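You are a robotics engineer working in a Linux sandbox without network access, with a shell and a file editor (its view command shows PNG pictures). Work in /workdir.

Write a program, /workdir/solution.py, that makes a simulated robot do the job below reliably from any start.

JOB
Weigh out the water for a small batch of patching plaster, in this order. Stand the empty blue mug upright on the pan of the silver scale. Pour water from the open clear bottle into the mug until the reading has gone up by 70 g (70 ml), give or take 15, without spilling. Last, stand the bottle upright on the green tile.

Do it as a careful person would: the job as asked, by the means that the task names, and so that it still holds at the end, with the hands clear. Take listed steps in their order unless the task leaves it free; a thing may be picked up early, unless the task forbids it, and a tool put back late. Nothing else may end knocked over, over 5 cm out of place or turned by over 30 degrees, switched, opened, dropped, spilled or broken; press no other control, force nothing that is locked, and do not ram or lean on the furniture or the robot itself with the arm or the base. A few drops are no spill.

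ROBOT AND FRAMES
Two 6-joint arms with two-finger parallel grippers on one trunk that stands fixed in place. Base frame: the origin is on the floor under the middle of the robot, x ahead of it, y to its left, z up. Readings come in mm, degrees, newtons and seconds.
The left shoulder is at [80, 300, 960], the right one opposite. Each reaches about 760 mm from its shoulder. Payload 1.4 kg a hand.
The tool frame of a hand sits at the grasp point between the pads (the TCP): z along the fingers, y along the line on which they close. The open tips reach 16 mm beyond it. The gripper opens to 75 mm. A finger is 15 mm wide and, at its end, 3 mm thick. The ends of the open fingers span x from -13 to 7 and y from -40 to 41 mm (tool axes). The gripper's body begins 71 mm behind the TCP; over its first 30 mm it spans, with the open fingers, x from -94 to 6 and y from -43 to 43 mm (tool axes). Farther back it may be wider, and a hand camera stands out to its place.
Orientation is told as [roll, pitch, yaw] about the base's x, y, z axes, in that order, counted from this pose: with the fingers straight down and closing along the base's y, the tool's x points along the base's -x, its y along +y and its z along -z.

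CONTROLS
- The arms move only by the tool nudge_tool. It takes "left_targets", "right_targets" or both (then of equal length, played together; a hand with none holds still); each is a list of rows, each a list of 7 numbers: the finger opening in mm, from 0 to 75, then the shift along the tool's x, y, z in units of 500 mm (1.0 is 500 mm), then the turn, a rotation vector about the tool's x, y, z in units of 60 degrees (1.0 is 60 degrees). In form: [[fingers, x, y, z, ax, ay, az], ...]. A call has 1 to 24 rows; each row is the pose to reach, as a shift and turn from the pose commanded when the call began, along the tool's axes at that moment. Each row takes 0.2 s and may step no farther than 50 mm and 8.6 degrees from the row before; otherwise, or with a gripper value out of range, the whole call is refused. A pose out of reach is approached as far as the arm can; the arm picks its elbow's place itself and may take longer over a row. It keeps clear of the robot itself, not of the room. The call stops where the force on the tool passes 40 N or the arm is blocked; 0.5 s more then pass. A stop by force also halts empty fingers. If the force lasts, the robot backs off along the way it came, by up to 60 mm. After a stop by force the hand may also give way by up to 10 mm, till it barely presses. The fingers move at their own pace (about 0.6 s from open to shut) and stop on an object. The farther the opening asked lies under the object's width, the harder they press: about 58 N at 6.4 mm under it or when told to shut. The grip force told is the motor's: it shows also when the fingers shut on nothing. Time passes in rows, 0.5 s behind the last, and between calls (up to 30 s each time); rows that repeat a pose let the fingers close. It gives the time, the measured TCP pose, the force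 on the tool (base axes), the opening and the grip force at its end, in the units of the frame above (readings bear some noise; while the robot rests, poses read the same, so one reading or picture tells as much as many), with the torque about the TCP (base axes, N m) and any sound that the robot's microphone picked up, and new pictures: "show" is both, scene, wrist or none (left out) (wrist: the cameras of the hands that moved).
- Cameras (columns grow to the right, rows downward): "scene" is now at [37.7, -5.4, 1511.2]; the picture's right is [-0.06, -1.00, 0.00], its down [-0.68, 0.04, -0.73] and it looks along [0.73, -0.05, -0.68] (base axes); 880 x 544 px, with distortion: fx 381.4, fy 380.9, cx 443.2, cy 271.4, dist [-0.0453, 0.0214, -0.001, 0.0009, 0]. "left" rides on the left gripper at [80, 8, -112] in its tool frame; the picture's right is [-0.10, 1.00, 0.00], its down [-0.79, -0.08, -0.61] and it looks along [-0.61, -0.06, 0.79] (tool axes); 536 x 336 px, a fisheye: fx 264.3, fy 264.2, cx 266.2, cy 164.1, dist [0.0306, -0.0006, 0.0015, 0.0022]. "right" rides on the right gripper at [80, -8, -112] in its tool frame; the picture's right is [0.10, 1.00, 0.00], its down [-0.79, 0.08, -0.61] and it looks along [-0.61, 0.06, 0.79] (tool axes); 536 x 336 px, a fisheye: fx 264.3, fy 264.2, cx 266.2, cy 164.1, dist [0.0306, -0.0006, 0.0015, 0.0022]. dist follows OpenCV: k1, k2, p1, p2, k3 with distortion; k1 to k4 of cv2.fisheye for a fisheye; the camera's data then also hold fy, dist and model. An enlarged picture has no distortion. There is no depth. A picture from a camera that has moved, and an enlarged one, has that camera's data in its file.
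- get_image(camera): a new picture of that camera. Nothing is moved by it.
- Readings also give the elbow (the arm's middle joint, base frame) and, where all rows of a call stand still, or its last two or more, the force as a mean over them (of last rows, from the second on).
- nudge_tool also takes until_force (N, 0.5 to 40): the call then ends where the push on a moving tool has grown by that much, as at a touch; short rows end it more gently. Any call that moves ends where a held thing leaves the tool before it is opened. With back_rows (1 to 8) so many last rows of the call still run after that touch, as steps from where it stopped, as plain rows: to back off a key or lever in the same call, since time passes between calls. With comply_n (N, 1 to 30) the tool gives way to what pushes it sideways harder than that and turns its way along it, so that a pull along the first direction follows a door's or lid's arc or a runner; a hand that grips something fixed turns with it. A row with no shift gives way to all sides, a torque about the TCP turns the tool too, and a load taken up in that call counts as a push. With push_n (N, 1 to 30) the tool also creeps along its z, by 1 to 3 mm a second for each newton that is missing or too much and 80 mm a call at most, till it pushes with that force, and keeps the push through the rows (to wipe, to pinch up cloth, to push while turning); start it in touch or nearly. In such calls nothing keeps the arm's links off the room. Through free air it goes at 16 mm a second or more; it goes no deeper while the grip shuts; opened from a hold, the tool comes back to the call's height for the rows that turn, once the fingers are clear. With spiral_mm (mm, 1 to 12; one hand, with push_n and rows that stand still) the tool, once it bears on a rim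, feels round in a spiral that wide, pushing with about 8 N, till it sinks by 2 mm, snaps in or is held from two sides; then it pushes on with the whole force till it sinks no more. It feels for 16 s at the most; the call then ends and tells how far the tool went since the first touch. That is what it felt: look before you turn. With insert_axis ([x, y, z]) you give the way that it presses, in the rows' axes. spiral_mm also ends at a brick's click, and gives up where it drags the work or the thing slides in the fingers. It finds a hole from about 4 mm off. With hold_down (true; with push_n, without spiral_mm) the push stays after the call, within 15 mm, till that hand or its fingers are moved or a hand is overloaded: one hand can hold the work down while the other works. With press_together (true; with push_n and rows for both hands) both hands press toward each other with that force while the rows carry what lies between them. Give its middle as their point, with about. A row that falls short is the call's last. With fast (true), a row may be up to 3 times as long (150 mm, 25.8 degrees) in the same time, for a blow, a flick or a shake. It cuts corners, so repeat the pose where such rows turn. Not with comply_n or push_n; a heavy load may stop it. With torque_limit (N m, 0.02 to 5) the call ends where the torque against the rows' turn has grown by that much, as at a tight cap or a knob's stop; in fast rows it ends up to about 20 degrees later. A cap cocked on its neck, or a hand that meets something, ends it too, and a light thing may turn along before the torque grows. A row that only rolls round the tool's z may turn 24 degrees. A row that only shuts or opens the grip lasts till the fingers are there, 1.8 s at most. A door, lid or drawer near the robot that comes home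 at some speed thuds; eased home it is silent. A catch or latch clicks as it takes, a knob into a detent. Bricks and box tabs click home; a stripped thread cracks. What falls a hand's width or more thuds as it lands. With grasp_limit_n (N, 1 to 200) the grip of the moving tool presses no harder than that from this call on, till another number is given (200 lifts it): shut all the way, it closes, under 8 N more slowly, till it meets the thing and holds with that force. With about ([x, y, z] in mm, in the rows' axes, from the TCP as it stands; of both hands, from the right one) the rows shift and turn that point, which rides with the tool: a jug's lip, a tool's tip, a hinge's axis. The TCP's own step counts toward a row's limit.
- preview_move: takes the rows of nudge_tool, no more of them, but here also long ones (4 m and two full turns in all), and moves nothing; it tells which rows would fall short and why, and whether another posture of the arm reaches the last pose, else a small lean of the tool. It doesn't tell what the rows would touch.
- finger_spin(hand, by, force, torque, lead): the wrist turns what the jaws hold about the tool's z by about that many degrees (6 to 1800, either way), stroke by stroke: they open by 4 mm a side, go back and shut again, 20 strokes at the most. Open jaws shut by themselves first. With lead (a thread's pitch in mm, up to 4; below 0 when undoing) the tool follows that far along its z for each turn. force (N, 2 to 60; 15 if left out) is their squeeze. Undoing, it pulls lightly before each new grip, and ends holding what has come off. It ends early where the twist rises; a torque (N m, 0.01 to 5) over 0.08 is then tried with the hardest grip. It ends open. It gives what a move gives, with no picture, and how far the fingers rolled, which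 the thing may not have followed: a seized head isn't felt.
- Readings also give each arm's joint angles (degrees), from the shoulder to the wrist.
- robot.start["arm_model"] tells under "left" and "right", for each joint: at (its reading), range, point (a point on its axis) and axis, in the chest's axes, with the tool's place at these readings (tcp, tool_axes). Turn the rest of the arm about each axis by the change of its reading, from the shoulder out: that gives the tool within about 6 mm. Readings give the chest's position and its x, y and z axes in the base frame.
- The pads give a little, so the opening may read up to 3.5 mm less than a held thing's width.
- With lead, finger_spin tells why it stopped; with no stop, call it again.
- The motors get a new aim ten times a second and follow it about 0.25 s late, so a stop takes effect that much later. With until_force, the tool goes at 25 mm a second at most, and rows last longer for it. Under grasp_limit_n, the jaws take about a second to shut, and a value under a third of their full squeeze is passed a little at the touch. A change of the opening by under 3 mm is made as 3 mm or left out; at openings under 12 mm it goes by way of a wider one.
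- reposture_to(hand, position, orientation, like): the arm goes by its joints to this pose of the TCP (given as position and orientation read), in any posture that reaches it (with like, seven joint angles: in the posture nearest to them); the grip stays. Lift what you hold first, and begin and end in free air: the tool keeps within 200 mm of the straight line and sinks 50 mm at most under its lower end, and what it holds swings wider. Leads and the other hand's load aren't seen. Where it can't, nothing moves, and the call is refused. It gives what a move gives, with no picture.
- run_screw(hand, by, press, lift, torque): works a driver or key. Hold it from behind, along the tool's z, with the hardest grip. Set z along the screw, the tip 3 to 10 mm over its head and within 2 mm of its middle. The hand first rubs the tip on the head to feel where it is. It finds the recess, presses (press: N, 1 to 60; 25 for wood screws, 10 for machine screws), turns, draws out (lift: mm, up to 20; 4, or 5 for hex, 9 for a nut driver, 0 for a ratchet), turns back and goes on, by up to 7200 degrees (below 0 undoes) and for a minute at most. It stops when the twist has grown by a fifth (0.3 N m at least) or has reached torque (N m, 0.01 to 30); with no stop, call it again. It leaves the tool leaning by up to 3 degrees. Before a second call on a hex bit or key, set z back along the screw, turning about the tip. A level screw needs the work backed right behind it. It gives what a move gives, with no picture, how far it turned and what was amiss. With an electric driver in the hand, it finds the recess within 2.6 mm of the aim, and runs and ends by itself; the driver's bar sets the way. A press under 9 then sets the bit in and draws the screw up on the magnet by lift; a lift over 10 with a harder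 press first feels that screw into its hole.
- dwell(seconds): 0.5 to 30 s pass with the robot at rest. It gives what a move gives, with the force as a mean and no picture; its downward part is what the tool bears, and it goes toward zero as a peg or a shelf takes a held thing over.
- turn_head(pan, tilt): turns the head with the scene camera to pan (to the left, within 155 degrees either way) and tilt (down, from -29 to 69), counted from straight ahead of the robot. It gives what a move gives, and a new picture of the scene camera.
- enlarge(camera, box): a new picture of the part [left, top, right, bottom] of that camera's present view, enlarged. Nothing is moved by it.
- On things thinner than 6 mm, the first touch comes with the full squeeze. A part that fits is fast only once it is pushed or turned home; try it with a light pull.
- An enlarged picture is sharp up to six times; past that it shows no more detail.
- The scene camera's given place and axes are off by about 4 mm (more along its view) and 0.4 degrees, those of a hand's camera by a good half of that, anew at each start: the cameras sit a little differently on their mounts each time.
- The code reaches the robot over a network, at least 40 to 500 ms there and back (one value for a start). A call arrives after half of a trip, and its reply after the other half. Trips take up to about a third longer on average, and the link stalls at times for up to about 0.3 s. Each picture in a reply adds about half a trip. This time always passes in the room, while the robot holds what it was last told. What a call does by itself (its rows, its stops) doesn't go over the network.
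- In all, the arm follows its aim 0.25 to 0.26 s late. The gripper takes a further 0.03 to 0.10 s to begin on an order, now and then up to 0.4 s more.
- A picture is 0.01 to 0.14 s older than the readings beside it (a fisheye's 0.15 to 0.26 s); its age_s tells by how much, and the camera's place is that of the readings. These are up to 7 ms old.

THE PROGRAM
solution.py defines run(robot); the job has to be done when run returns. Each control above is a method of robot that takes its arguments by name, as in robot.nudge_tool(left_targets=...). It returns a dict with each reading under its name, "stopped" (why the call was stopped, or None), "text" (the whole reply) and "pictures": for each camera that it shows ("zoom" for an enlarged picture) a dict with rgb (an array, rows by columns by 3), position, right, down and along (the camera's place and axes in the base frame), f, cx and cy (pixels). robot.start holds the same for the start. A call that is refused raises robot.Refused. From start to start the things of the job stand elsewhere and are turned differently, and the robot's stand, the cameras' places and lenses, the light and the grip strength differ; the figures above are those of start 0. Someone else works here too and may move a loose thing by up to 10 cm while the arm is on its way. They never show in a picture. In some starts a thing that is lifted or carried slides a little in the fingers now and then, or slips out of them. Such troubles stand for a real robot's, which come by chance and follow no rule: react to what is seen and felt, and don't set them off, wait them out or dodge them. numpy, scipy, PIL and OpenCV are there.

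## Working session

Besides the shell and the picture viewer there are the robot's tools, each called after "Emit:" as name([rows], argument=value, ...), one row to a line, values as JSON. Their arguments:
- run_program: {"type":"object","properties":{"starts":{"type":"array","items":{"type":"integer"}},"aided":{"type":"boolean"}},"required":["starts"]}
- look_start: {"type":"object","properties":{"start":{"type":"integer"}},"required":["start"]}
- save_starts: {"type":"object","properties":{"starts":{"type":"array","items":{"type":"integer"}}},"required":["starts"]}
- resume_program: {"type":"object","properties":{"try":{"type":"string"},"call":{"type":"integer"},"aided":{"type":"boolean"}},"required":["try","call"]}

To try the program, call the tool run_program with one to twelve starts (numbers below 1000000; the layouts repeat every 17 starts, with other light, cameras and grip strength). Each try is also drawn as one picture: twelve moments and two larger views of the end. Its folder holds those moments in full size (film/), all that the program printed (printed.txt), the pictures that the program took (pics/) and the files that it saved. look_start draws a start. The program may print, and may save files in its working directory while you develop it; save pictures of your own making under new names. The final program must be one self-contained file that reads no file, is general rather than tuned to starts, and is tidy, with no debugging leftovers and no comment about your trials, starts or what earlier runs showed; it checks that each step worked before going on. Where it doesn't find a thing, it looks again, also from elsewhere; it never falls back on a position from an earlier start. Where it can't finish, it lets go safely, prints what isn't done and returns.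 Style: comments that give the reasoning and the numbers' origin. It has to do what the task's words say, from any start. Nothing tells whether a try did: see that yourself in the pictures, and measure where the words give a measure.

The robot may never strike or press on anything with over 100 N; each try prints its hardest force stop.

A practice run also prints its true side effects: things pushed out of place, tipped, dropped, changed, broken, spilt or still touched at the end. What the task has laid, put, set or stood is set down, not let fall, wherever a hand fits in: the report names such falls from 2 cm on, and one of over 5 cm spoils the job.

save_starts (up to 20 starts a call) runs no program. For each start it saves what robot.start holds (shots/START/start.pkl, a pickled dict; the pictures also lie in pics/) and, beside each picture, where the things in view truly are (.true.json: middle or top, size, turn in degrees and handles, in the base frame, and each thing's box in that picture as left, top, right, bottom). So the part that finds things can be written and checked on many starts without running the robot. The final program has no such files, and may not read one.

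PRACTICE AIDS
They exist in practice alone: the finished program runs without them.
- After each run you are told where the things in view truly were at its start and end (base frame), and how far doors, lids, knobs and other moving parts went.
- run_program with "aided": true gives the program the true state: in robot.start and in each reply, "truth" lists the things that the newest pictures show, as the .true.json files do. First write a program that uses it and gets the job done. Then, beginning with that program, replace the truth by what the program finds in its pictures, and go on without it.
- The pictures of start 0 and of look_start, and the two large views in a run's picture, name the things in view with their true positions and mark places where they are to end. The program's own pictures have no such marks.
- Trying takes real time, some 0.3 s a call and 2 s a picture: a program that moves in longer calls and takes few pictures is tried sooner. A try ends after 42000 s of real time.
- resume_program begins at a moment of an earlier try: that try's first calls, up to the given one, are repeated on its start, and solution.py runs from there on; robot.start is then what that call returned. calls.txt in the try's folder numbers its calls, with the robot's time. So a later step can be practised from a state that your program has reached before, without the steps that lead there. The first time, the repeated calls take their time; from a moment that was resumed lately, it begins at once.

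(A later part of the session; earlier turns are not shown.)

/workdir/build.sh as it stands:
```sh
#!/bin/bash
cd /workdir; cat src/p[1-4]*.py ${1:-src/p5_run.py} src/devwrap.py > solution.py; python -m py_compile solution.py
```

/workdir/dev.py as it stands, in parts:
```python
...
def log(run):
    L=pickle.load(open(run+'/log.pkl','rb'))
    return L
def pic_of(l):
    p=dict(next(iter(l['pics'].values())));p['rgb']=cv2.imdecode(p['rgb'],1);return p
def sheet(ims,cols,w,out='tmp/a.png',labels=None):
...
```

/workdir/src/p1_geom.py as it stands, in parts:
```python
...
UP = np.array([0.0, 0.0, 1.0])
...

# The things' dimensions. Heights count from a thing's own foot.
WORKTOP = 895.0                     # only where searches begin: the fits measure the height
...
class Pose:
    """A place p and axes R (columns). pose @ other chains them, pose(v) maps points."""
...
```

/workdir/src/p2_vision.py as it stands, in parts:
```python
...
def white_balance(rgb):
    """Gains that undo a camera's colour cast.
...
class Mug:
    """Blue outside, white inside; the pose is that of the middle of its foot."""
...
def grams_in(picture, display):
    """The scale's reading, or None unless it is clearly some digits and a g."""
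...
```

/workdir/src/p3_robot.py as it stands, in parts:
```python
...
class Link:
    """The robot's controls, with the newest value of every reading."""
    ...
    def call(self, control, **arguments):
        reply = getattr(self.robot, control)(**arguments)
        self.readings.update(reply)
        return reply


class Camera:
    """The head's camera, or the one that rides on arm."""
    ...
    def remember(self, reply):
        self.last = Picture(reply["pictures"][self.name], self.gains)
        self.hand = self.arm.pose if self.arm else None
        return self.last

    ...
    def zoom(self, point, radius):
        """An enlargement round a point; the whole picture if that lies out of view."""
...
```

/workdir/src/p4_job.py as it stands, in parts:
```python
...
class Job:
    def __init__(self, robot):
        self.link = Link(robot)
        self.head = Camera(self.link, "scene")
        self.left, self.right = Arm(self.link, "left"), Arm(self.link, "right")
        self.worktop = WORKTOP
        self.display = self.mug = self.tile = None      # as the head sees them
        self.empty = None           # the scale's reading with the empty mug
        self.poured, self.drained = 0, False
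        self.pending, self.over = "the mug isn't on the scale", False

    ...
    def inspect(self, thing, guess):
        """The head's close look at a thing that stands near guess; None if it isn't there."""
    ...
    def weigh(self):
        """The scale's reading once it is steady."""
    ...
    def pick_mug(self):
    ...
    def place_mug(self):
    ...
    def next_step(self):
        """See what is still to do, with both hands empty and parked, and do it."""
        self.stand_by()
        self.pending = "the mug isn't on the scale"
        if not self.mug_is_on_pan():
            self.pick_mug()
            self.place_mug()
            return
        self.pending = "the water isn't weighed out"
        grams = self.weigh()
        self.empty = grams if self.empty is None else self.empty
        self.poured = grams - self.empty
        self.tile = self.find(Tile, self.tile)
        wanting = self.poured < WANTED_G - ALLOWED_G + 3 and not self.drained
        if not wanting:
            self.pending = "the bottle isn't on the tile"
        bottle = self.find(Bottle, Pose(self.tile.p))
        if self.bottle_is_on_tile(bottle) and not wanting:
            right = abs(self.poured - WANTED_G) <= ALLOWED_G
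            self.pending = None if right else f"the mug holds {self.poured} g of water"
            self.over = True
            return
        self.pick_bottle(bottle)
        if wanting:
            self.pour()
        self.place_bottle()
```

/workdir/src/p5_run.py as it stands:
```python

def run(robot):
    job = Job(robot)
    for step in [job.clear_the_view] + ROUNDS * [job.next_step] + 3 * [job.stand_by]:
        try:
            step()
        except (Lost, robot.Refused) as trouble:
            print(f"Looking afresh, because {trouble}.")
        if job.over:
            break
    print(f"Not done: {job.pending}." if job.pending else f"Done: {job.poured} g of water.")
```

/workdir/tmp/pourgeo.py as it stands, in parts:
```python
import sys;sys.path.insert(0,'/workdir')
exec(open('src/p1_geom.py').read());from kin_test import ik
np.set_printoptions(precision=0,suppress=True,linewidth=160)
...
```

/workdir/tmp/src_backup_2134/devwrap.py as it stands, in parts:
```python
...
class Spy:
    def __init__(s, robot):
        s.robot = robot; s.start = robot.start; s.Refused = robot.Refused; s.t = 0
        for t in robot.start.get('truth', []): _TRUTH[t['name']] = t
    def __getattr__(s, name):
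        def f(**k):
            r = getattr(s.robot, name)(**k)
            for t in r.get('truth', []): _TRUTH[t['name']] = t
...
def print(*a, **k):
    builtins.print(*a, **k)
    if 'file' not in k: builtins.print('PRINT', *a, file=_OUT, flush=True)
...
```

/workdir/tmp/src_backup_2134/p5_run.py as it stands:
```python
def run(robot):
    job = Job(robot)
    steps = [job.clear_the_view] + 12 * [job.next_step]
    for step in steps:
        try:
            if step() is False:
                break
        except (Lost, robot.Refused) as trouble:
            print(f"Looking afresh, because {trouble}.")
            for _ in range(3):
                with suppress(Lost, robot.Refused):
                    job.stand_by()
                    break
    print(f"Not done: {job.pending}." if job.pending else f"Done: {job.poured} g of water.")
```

```bash
cd /workdir && rm -f tmp/a.png && python -c "
from lib import *
L=log('runs/016_start205');M=log('runs/014_start120')
print(L[150]['truth']['water bottle']);print(M[150]['truth']['water bottle']);print(L[150]['truth']['mug'],M[150]['truth']['mug'])
def first(L,tag): return [l for l in L if tag in l['tag'] and l['pics']][0]
ims=[pic_of(first(L,'pick_bottle/look'))['rgb'],pic_of(first(M,'pick_bottle/look'))['rgb']]
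ims+=[pic_of(L[n-1])['rgb'] for n in (148,151,154,157)]
sheet(ims,3,420,'tmp/a.png',['205','120',148,151,154,157])
"
```

```text
{'name': 'water bottle', 'centre': [691.0, -104.0, 1079.0], 'size': [64.0, 64.0, 192.0], 'yaw': 27.0, 'tilt': 86, 'foot_top_z': [1030.0, 1127.0]}
{'name': 'water bottle', 'centre': [691.0, -101.0, 1077.0], 'size': [64.0, 64.0, 192.0], 'yaw': 28.0, 'tilt': 87, 'foot_top_z': [1030.0, 1125.0]}
{'name': 'mug', 'centre': [627.0, 5.0, 960.0], 'size': [116.0, 78.0, 95.0], 'yaw': 145.0, 'tilt': 0, 'foot_top_z': [913.0, 1008.0], 'handles': [[583.0, 35.0, 968.0]]} {'name': 'mug', 'centre': [626.0, 6.0, 960.0], 'size': [116.0, 78.0, 95.0], 'yaw': 149.0, 'tilt': 0, 'foot_top_z': [913.0, 1008.0], 'handles': [[580.0, 33.0, 968.0]]}
```

View /workdir/tmp/a.png

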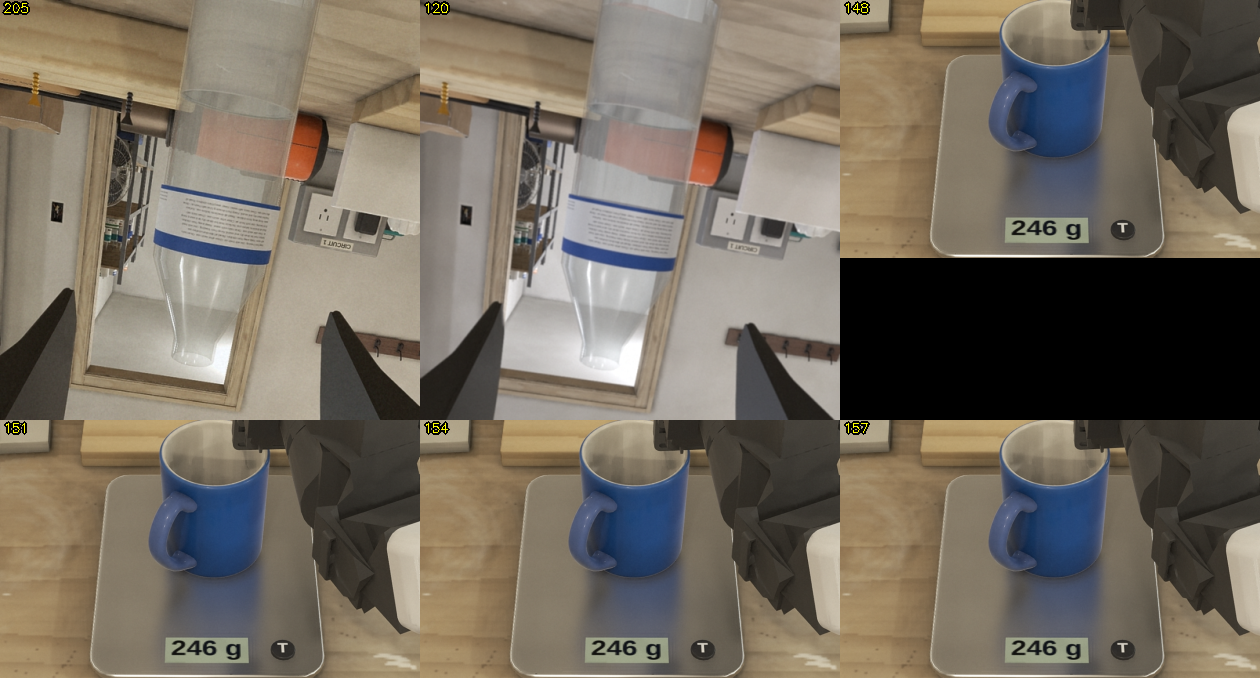

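```bash
cd /workdir && sed -n '/lift\/fingers l/,/pick_bottle\/move/p' runs/016_start205/dev.txt | grep -v "Display" | cut -c1-170; cat runs/016_start205/printed.txt; ls runs/016_start205 runs/016_start205/film
```

```text
20 t 29.3 next_step/pick_mug/lift/fingers l 5 [574.8 233.4 971.7] F [-0.9  1.2  2. ] w 10.8 56.1 q [113. -14.  84.  -2.]
21 t 30.9 next_step/pick_mug/lift/bear l 5 [581.4 233.9 976.4] F [-0.5  0.   0.2] w 9.4 56.1 q [114. -18.  84.  -2.]
22 t 32.4 next_step/pick_mug/lift/move l 4 [578.7 234.6 978.3] F [-1.7  0.8 -5.4] w 9.0 55.6 q [111. -12.  84.  -2.]
    23 pick_mug/lift/insist_on_hold/check_hold/zoom Mug [578.4 199.5 886.6] axis [-1.1 -0. ] tilt 1.1 q 0.95 err [  9.6  -3.  -11.9] truetilt 5
    25 place_mug/place/check_hold/zoom Mug [578.4 199.6 886.7] axis [-1. -0.] tilt 1.0 q 0.96 err [  9.7  -3.  -11.8] truetilt 5
26 t 37.7 next_step/place_mug/place/move l 18 [ 669.    32.5 1030. ] F [-9.8  4.  -6.5] w 9.0 56.0 q [39. 27. 86. -1.]
    28 place_mug/place/check_hold/zoom Mug [655.    2.5 937.7] axis [ 1.6 -1.5] tilt 2.2 q 0.93 err [ 9.8 -1.9 -9.8] truetilt 3
29 t 39.5 next_step/place_mug/place/settle/move l 3 [ 664.4   28.7 1003.6] F [-5.2  3.3 -4.3] w 9.0 55.9 q [46. 22. 86. -0.]
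30 t 40.4 next_step/place_mug/place/settle/move l 1 [ 663.5   27.3 1003.3] F [-4.2  2.8 -4.3] w 9.0 56.0 q [46. 23. 86.  0.]
31 t 41.2 next_step/place_mug/place/settle/move l 1 [ 663.3   27.  1003.7] F [ 0.3  0.1 -4.1] w 9.0 56.7 q [46. 23. 86.  1.]
    32 place_mug/place/check_hold/zoom Mug [645.9  -5.7 912.8] axis [ 4.  -0.2] tilt 4.0 q 0.95 err [ 8.8 -1.6 -9.8] truetilt 0
33 t 42.5 next_step/place_mug/place/set_down l 2 [ 662.9   27.1 1000.9] F [ 4.8 -2.  -1.1] w 9.0 56.7 q [47. 22. 86.  1.]
34 t 43.8 next_step/place_mug/place/set_down l 2 [662.8  27.  997.1] F [ 5.8 -2.3 -0.1] w 9.0 55.6 q [48. 21. 86.  1.]
35 t 44.9 next_step/place_mug/place/set_down l 2 [663.5  26.7 994.3] F [ 6.5 -2.6 -0.3] w 8.8 55.9 q [49. 20. 86.  1.]
36 t 45.9 next_step/place_mug/place/set_down l 2 [664.6  25.8 994.4] F [ 7.3 -3.   0.6] w 8.8 56.2 q [51. 18. 86.  1.]
37 t 46.9 next_step/place_mug/place/set_down l 2 [665.2  25.4 994.3] F [ 6.3 -2.7  0.5] w 8.8 56.4 q [51. 17. 86.  1.]
38 t 48.4 next_step/place_mug/place/set_down/bear l 4 [662.9  26.2 993.2] F [ 3.2 -1.   0. ] w 8.8 55.9 q [51. 18. 86.  1.]
39 t 50.2 next_step/place_mug/place/set_down/fingers l 5 [662.9  25.8 994.2] F [ 5.3 -2.7  0.6] w 39.8 0.1 q [51. 18. 85.  1.]
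40 t 52.1 next_step/place_mug/place/withdraw/move l 6 [ 660.1   26.6 1053.5] F [ 7.5 -1.6  2.6] w 39.8 0.0 q [33. 33. 85.  1.]
41 t 57.5 next_step/place_mug/place/withdraw/move l 24 [ 301.6  458.6 1114.2] F [-1.  -2.7 -4.4] w 39.8 0.1 q [110.  45.  94.   4.]
42 t 59.1 next_step/place_mug/place/withdraw/move l 4 [ 266.   507.9 1117.1] F [ 0.9 -2.9 -1.5] w 39.8 0.0 q [109.  46.  90.  -0.]
    44 mug_is_on_pan/find/inspect/zoom Mug [646.7  -8.9 912.9] axis [-0.  0.] tilt 0.0 q 0.78 err [ 4.1 -3.   0.4] truetilt 0
    45 GRAMS 246 tilt 0
    47 GRAMS 246 tilt 0
    49 find/spot/<genexpr>/inspect/zoom Tile [ 499.4 -291.4  902.9] axis [-0.2  0. ] tilt 0.2 q 1.00 err [ 0.4 -4.4 -0.1] truetilt 0
    49 find/spot/<genexpr>/inspect/zoom Tile [ 499.4 -291.4  902.9] axis [-0.2  0. ] tilt 0.2 q 1.00 err [ 0.4 -4.4 -0.1] truetilt 0
    49 find/spot/<genexpr>/inspect/zoom Tile [ 413.4 -321.5  903.4] axis [0. 0.] tilt 0.0 q 0.00 err [-85.6 -34.5   0.4] truetilt 0
    50 find/inspect/zoom Bottle [ 499.4 -291.4  902.9] axis [0. 0.] tilt 0.0 q 0.00 err [-175.6   -1.4    7.9] truetilt 0
    52 find/spot/<genexpr>/inspect/zoom Bottle [ 675.  -294.4  898.1] axis [-0.1  0.1] tilt 0.1 q 0.86 err [-0.3 -4.3  3.1] truetilt 0
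53 t 69.5 next_step/pick_bottle/move r 18 [ 528.4 -298.2 1028.5] F [ 0.8 -0.5  4.1] w 75.0 0.0 q [122. -12.  90.   0.]
Done: 70 g of water.
runs/016_start205:
calls.txt
dev.txt
film
film.png
log.pkl
pics
printed.txt
solution.py

runs/016_start205/film:
00_0s.png
01_12s.png
02_22s.png
03_44s.png
04_63s.png
05_75s.png
06_85s.png
07_103s.png
08_121s.png
09_143s.png
10_164s.png
11_190s.png
```

```bash
cd /workdir && rm -f tmp/a.png && python -c "
from lib import *
L=log('runs/016_start205');M=log('runs/014_start120')
def sel(L,tag): return [l for l in L if tag in l['tag'] and l['pics']]
a=sel(L,'place_mug/place/pan')+sel(L,'mug_is_on_pan/find/inspect')[1:3]+[L[n-1] for n in (163,165,167)]
b=[sel(L,'mug_is_on_pan/find/inspect')[-1],sel(M,'mug_is_on_pan/find/inspect')[-1],sel(L,'next_step/find/inspect')[-1],sel(M,'next_step/find/inspect')[-1]]
a=a[-4:]+b
sheet([pic_of(l)['rgb'] for l in a],4,330,'tmp/a.png',[l['n'] for l in a])
"
```

```text
(no output)
```

View /workdir/tmp/a.png

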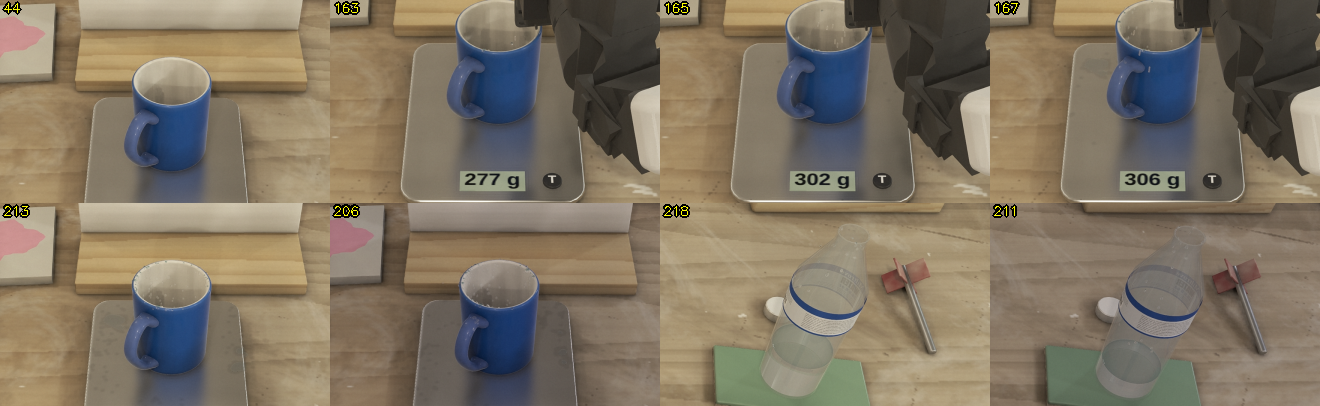

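```bash
cd /workdir && sed -n 30,48p runs/016_start205/calls.txt | cut -c1-150; cat > src/exp4.py <<'E'


def run(robot):
    import pickle
    job = Job.__new__(Job)
    job.link = Link(robot)
    st = robot.start
    print(list(st), list(st.get("pictures", {})))
    r = robot.get_image(camera="scene")
    cam = Camera.__new__(Camera); cam.link, cam.name, cam.arm, cam.gains = job.link, "scene", None, white_balance(r["pictures"]["scene"]["rgb"])
    cam.remember(r); job.head = cam; job.worktop = 895
    d = job.inspect(Display, Pose([535, -4, 913]))
    def read(n, dt=0.5):
        out = []
        for _ in range(n):
            out.append(grams_in(cam.zoom(d.p, 55), d))
            robot.dwell(seconds=dt)
        print(out, _TRUTH["mug"])
    read(4)
    def rows(op, shift, n):
        o = job.link.call("dwell", seconds=0.5)
        R = Rotation.from_euler("xyz", o["left_orientation"], degrees=True).as_matrix() @ np.diag([-1, 1, -1])
        s = R.T @ shift / 500
        robot.nudge_tool(left_targets=[[op, *(s * (k + 1) / n).tolist(), 0, 0, 0] for k in range(n)])
    for k in range(4):
        rows(40, 14 * UP, 2); read(2)
    rows(40, [-100, 60, 60], 6); read(3)
E
./build.sh src/exp4.py
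```

```text
30 40.4 s nudge_tool
31 41.2 s nudge_tool
32 41.4 s enlarge
33 42.5 s nudge_tool
34 43.8 s nudge_tool
35 44.9 s nudge_tool
36 45.9 s nudge_tool
37 46.9 s nudge_tool
38 48.4 s nudge_tool
39 50.2 s nudge_tool
40 52.1 s nudge_tool
41 57.5 s nudge_tool
42 59.1 s nudge_tool
43 59.3 s enlarge
44 59.6 s enlarge
45 60.1 s enlarge
46 61.5 s dwell
47 61.6 s enlarge
48 62.9 s turn_head
```

Emit:
resume_program(try="016_start205", call=39, aided=true)

```text
start 205: the program ran to its end; ended at 84 s after 42 calls; force stops 0; side effects: none; picture: runs/017_start205/film.png
truly, at the start (base frame, mm): mug middle [540.0, 207.0, 942.0], turned 155.0 degrees; tint scale pan top [638.0, 0.0, 913.0], turned -90.0 degrees; water bottle middle [675.0, -290.0, 991.0], turned 28.0 degrees; wall tile middle [499.0, -287.0, 899.0], turned -98.0 degrees; water bottle cap middle [600.0, -300.0, 901.0], turned -90.0 degrees; small mixing paddle middle [597.0, -450.0, 908.0], turned -90.0 degrees; tint scale tare button middle [534.0, -55.0, 914.0], slid to -0.0 (shut 0.0, open 2.0); tint scale middle [620.0, 0.0, 904.0], turned -90.0 degrees; proud black screw middle [820.0, -360.0, 948.0], slid to 0.0 (shut 0.0, open 21.0); proud brass screw middle [820.0, -430.0, 948.0], slid to 0.0 (shut 0.0, open 21.0)
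truly, at the end (base frame, mm): mug middle [627.0, 5.0, 960.0], turned 145.0 degrees; tint scale pan top [638.0, 0.0, 913.0], turned -90.0 degrees; water bottle middle [675.0, -290.0, 991.0], turned 28.0 degrees; wall tile middle [499.0, -287.0, 899.0], turned -98.0 degrees; tint scale middle [620.0, 0.0, 904.0], turned -90.0 degrees; tint scale tare button middle [534.0, -55.0, 914.0], slid to -0.0 (shut 0.0, open 2.0); backsplash sample middle [820.0, -30.0, 940.0], turned -90.0 degrees; filled drywall patch middle [850.0, 220.0, 901.0], turned -86.0 degrees; middle worktop cabinet drawer middle [744.0, -15.0, 774.0], slid to 0.0 (shut 0.0, open 439.0); small mixing paddle middle [597.0, -450.0, 908.0], turned -90.0 degrees; water bottle cap middle [600.0, -300.0, 901.0], turned -90.0 degrees
truly, parts that move: tint scale tare button slides from 0 (shut) to 2 (open) mm: -0 at the start, -0 to -0 on the way, -0 at the end; proud black screw slides from 0 (shut) to 21 (open) mm: 0 at the start, 0 to 0 on the way, 0 at the end; proud brass screw slides from 0 (shut) to 21 (open) mm: 0 at the start, 0 to 0 on the way, 0 at the end; middle worktop cabinet drawer slides from 0 (shut) to 439 (open) mm: 0 at the start, 0 to 0 on the way, 0 at the end; moisture meter switch slides from 0 (shut) to 14 (open) mm: 0 at the start, 0 to 0 on the way, 0 at the end
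['stopped', 'text', 'time_s', 'left_position', 'left_orientation', 'left_contact_force', 'left_mean force', 'left_moment', 'left_width', 'left_grip_force', 'left_joint angles', 'left_elbow', 'right_position', 'right_orientation', 'right_contact_force', 'right_mean force', 'right_moment', 'right_width', 'right_grip_force', 'right_joint angles', 'right_elbow', "left joints allow a turn about the tool's z of", 'chest position', 'chest axes', 'head pan, tilt', 'truth', 'pictures', 'arm_model'] []
[246, 246, 246, 246] {'name': 'mug', 'centre': [627.0, 5.0, 960.0], 'size': [116.0, 78.0, 95.0], 'yaw': 145.0, 'tilt': 0, 'foot_top_z': [913.0, 1008.0], 'handles': [[583.0, 35.0, 968.0]]}
[246, 246] {'name': 'mug', 'centre': [627.0, 5.0, 960.0], 'size': [116.0, 78.0, 95.0], 'yaw': 145.0, 'tilt': 0, 'foot_top_z': [913.0, 1008.0], 'handles': [[583.0, 35.0, 968.0]]}
[246, 246] {'name': 'mug', 'centre': [627.0, 5.0, 960.0], 'size': [116.0, 78.0, 95.0], 'yaw': 145.0, 'tilt': 0, 'foot_top_z': [913.0, 1008.0], 'handles': [[583.0, 35.0, 968.0]]}
[246, 246] {'name': 'mug', 'centre': [627.0, 5.0, 960.0], 'size': [116.0, 78.0, 95.0], 'yaw': 145.0, 'tilt': 0, 'foot_top_z': [913.0, 1008.0], 'handles': [[583.0, 35.0, 968.0]]}
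[246, 246] {'name': 'mug', 'centre': [627.0, 5.0, 960.0], 'size': [116.0, 78.0, 95.0], 'yaw': 145.0, 'tilt': 0, 'foot_top_z': [913.0, 1008.0], 'handles': [[583.0, 35.0, 968.0]]}
[246, 246, 246] {'name': 'mug', 'centre': [627.0, 5.0, 960.0], 'size': [116.0, 78.0, 95.0], 'yaw': 145.0, 'tilt': 0, 'foot_top_z': [913.0, 1008.0], 'handles': [[583.0, 35.0, 968.0]]}
```

```bash
cd /workdir && rm -f tmp/a.png && python -c "
from lib import *
ims=[];lab=[]
for n in (200,201,203,206,207,209):
    L=log('runs/016_start%d'%n)
    def sel(L,tag): return [l for l in L if tag in l['tag'] and l['pics']]
    w=sel(L,'watch'); ims.append(pic_of(w[-3])['rgb']); lab.append(n)
sheet(ims,3,440,'tmp/a.png',lab)
"
```

```text
(no output)
```

View /workdir/tmp/a.png

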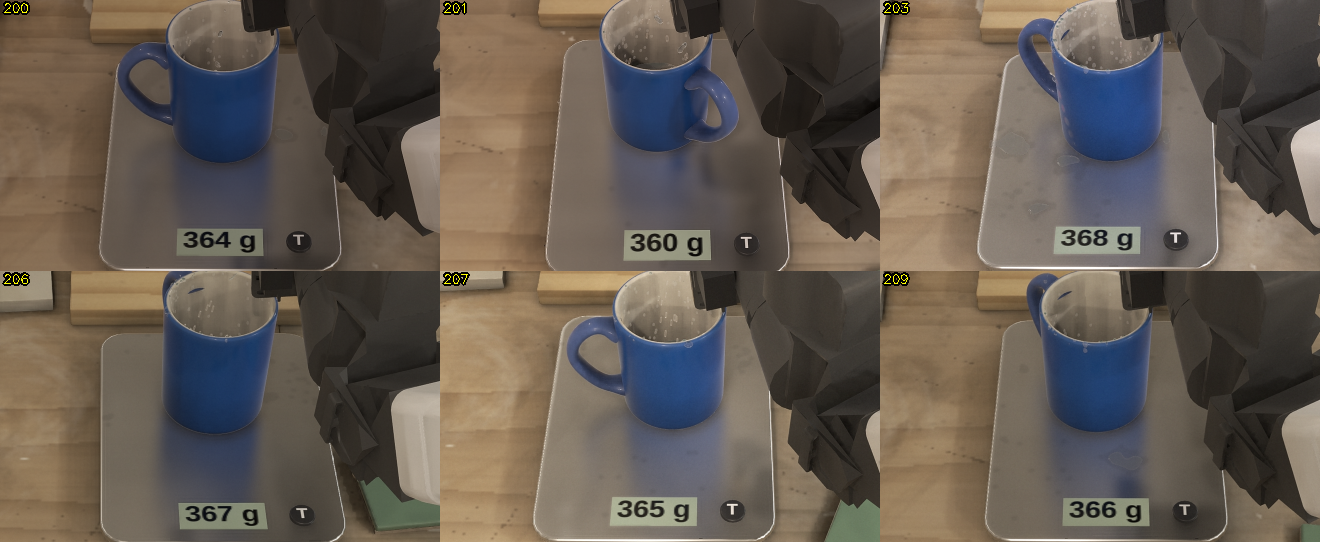

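```bash
cd /workdir && python - <<'E'
s=open('src/p4_job.py').read()
s=s.replace('''        self.empty = None           # the scale's reading with the empty mug
''','''        self.empty = None           # the scale's reading with the empty mug
        self.likely = [1000 * Mug.kg]                   # what that reading may be expected to be
''')
s=s.replace('''        grams = self.weigh()
        self.empty = grams if self.empty is None else self.empty
        self.poured = grams - self.empty
''','''        grams = self.weigh()
        if self.empty is None:
            # A display may stick at a passing value as the hand lets go. So any reading but the
            # mug's own weight counts only if it comes again after the mug is set down anew.
            if all(abs(grams - other) > 3 for other in self.likely):
                self.pick_mug()
                self.place_mug()
                self.likely.append(grams)
                return
            self.empty = grams
        self.poured = grams - self.empty
''')
open('src/p4_job.py','w').write(s)
s=open('src/devwrap.py').read()
s=s.replace('''        for t in robot.start.get('truth', []): _TRUTH[t['name']] = t
''','''        for t in robot.start.get('truth', []): _TRUTH[t['name']] = t
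        if len(robot.start.get('pictures') or {}) < 3:
            s.start = dict(robot.start, pictures={c: robot.get_image(camera=c)['pictures'][c] for c in ('scene', 'left', 'right')})
''',1)
open('src/devwrap.py','w').write(s)
E
./build.sh
```

```text
(no output)
```

Emit:
resume_program(try="016_start205", call=42, aided=true)

```text
start 205: the program ran to its end; ended at 261 s after 242 calls; force stops 0; side effects: none; picture: runs/018_start205/film.png
truly, at the start (base frame, mm): mug middle [540.0, 207.0, 942.0], turned 155.0 degrees; tint scale pan top [638.0, 0.0, 913.0], turned -90.0 degrees; water bottle middle [675.0, -290.0, 991.0], turned 28.0 degrees; wall tile middle [499.0, -287.0, 899.0], turned -98.0 degrees; water bottle cap middle [600.0, -300.0, 901.0], turned -90.0 degrees; small mixing paddle middle [597.0, -450.0, 908.0], turned -90.0 degrees; tint scale tare button middle [534.0, -55.0, 914.0], slid to -0.0 (shut 0.0, open 2.0); tint scale middle [620.0, 0.0, 904.0], turned -90.0 degrees; proud black screw middle [820.0, -360.0, 948.0], slid to 0.0 (shut 0.0, open 21.0); proud brass screw middle [820.0, -430.0, 948.0], slid to 0.0 (shut 0.0, open 21.0)
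truly, at the end (base frame, mm): mug middle [626.0, 4.0, 960.0], turned 155.0 degrees; tint scale pan top [638.0, 0.0, 913.0], turned -90.0 degrees; water bottle middle [505.0, -287.0, 999.0], turned 29.0 degrees; wall tile middle [499.0, -287.0, 899.0], turned -98.0 degrees; small mixing paddle middle [597.0, -450.0, 908.0], turned -90.0 degrees
truly, parts that move: tint scale tare button slides from 0 (shut) to 2 (open) mm: -0 at the start, -0 to -0 on the way, -0 at the end; proud black screw slides from 0 (shut) to 21 (open) mm: 0 at the start, 0 to 0 on the way, 0 at the end; proud brass screw slides from 0 (shut) to 21 (open) mm: 0 at the start, 0 to 0 on the way, 0 at the end; middle worktop cabinet drawer slides from 0 (shut) to 439 (open) mm: 0 at the start, 0 to 0 on the way, 0 at the end; moisture meter switch slides from 0 (shut) to 14 (open) mm: 0 at the start, 0 to 0 on the way, 0 at the end; sunk screw slides from 0 (shut) to 21 (open) mm: 18.9 at the start, 18.9 to 18.9 on the way, 18.9 at the end; right worktop cabinet top drawer slides from 0 (shut) to 439 (open) mm: 0 at the start, 0 to 0 on the way, 0 at the end; cordless drill direction switch slides from 0 (shut) to 14 (open) mm: 0 at the start, 0 to 0 on the way, 0 at the end
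Done: 68 g of water.
```

```bash
cd /workdir && python summ.py runs/018_start205 | cut -c1-200
```

```text
== runs/018_start205 t 260.0 calls 239 ['Done: 68 g of water.']
  stops []
  pour 0@90 1@91 11@92 19@93 28@94 41@94 48@94 52@94 55@94 58@95 65@95 70@96 dt 1.1
  lip [  2.1 -13.   58.9] range [1.7 3.  7.4]
  weigh [246, 246, 300, 300, 369, 368, 368, 368]
  mug-pan [ 5.2 -4. ] bottle-tile [ -0.8   5.9 100. ]
```

```bash
cd /workdir && python - <<'E'
s=open('src/p5_run.py').read()
s=s.replace('''    print(f"Not done: {job.pending}." if job.pending else f"Done: {job.poured} g of water.")''','''    if job.pending:
        print(f"Not done: {job.pending}.")
    else:
        print(f"Done: {job.poured} g of water, from {job.empty} g to {job.empty + job.poured} g.")''')
open('src/p5_run.py','w').write(s)
s=open('src/p1_geom.py').read()
s=s.replace("# The things' dimensions. Heights count from a thing's own foot.","# The things' dimensions, as measured in enlarged pictures. Heights count from a thing's own foot.")
open('src/p1_geom.py','w').write(s)
E
cat src/p[1-5]*.py > solution.py; python -m py_compile solution.py; awk 'length>100' solution.py; wc -l solution.py; python -m pyflakes solution.py 2>&1 | head; python -m pycodestyle --max-line-length=100 solution.py 2>&1 | head; grep -n -B4 "^def run" solution.py; grep -nE "open\(|pickle|truth|import" solution.py; cp solution.py tmp/final_v1.py
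```

```text
1167 solution.py
python3.13: No module named pyflakes
python3.13: No module named pycodestyle
1151-            self.pour()
1152-        self.place_bottle()
1153-
1154-
1155:def run(robot):
10:import cv2
11:import numpy as np
12:from scipy.ndimage import map_coordinates
13:from scipy.spatial.transform import Rotation
```

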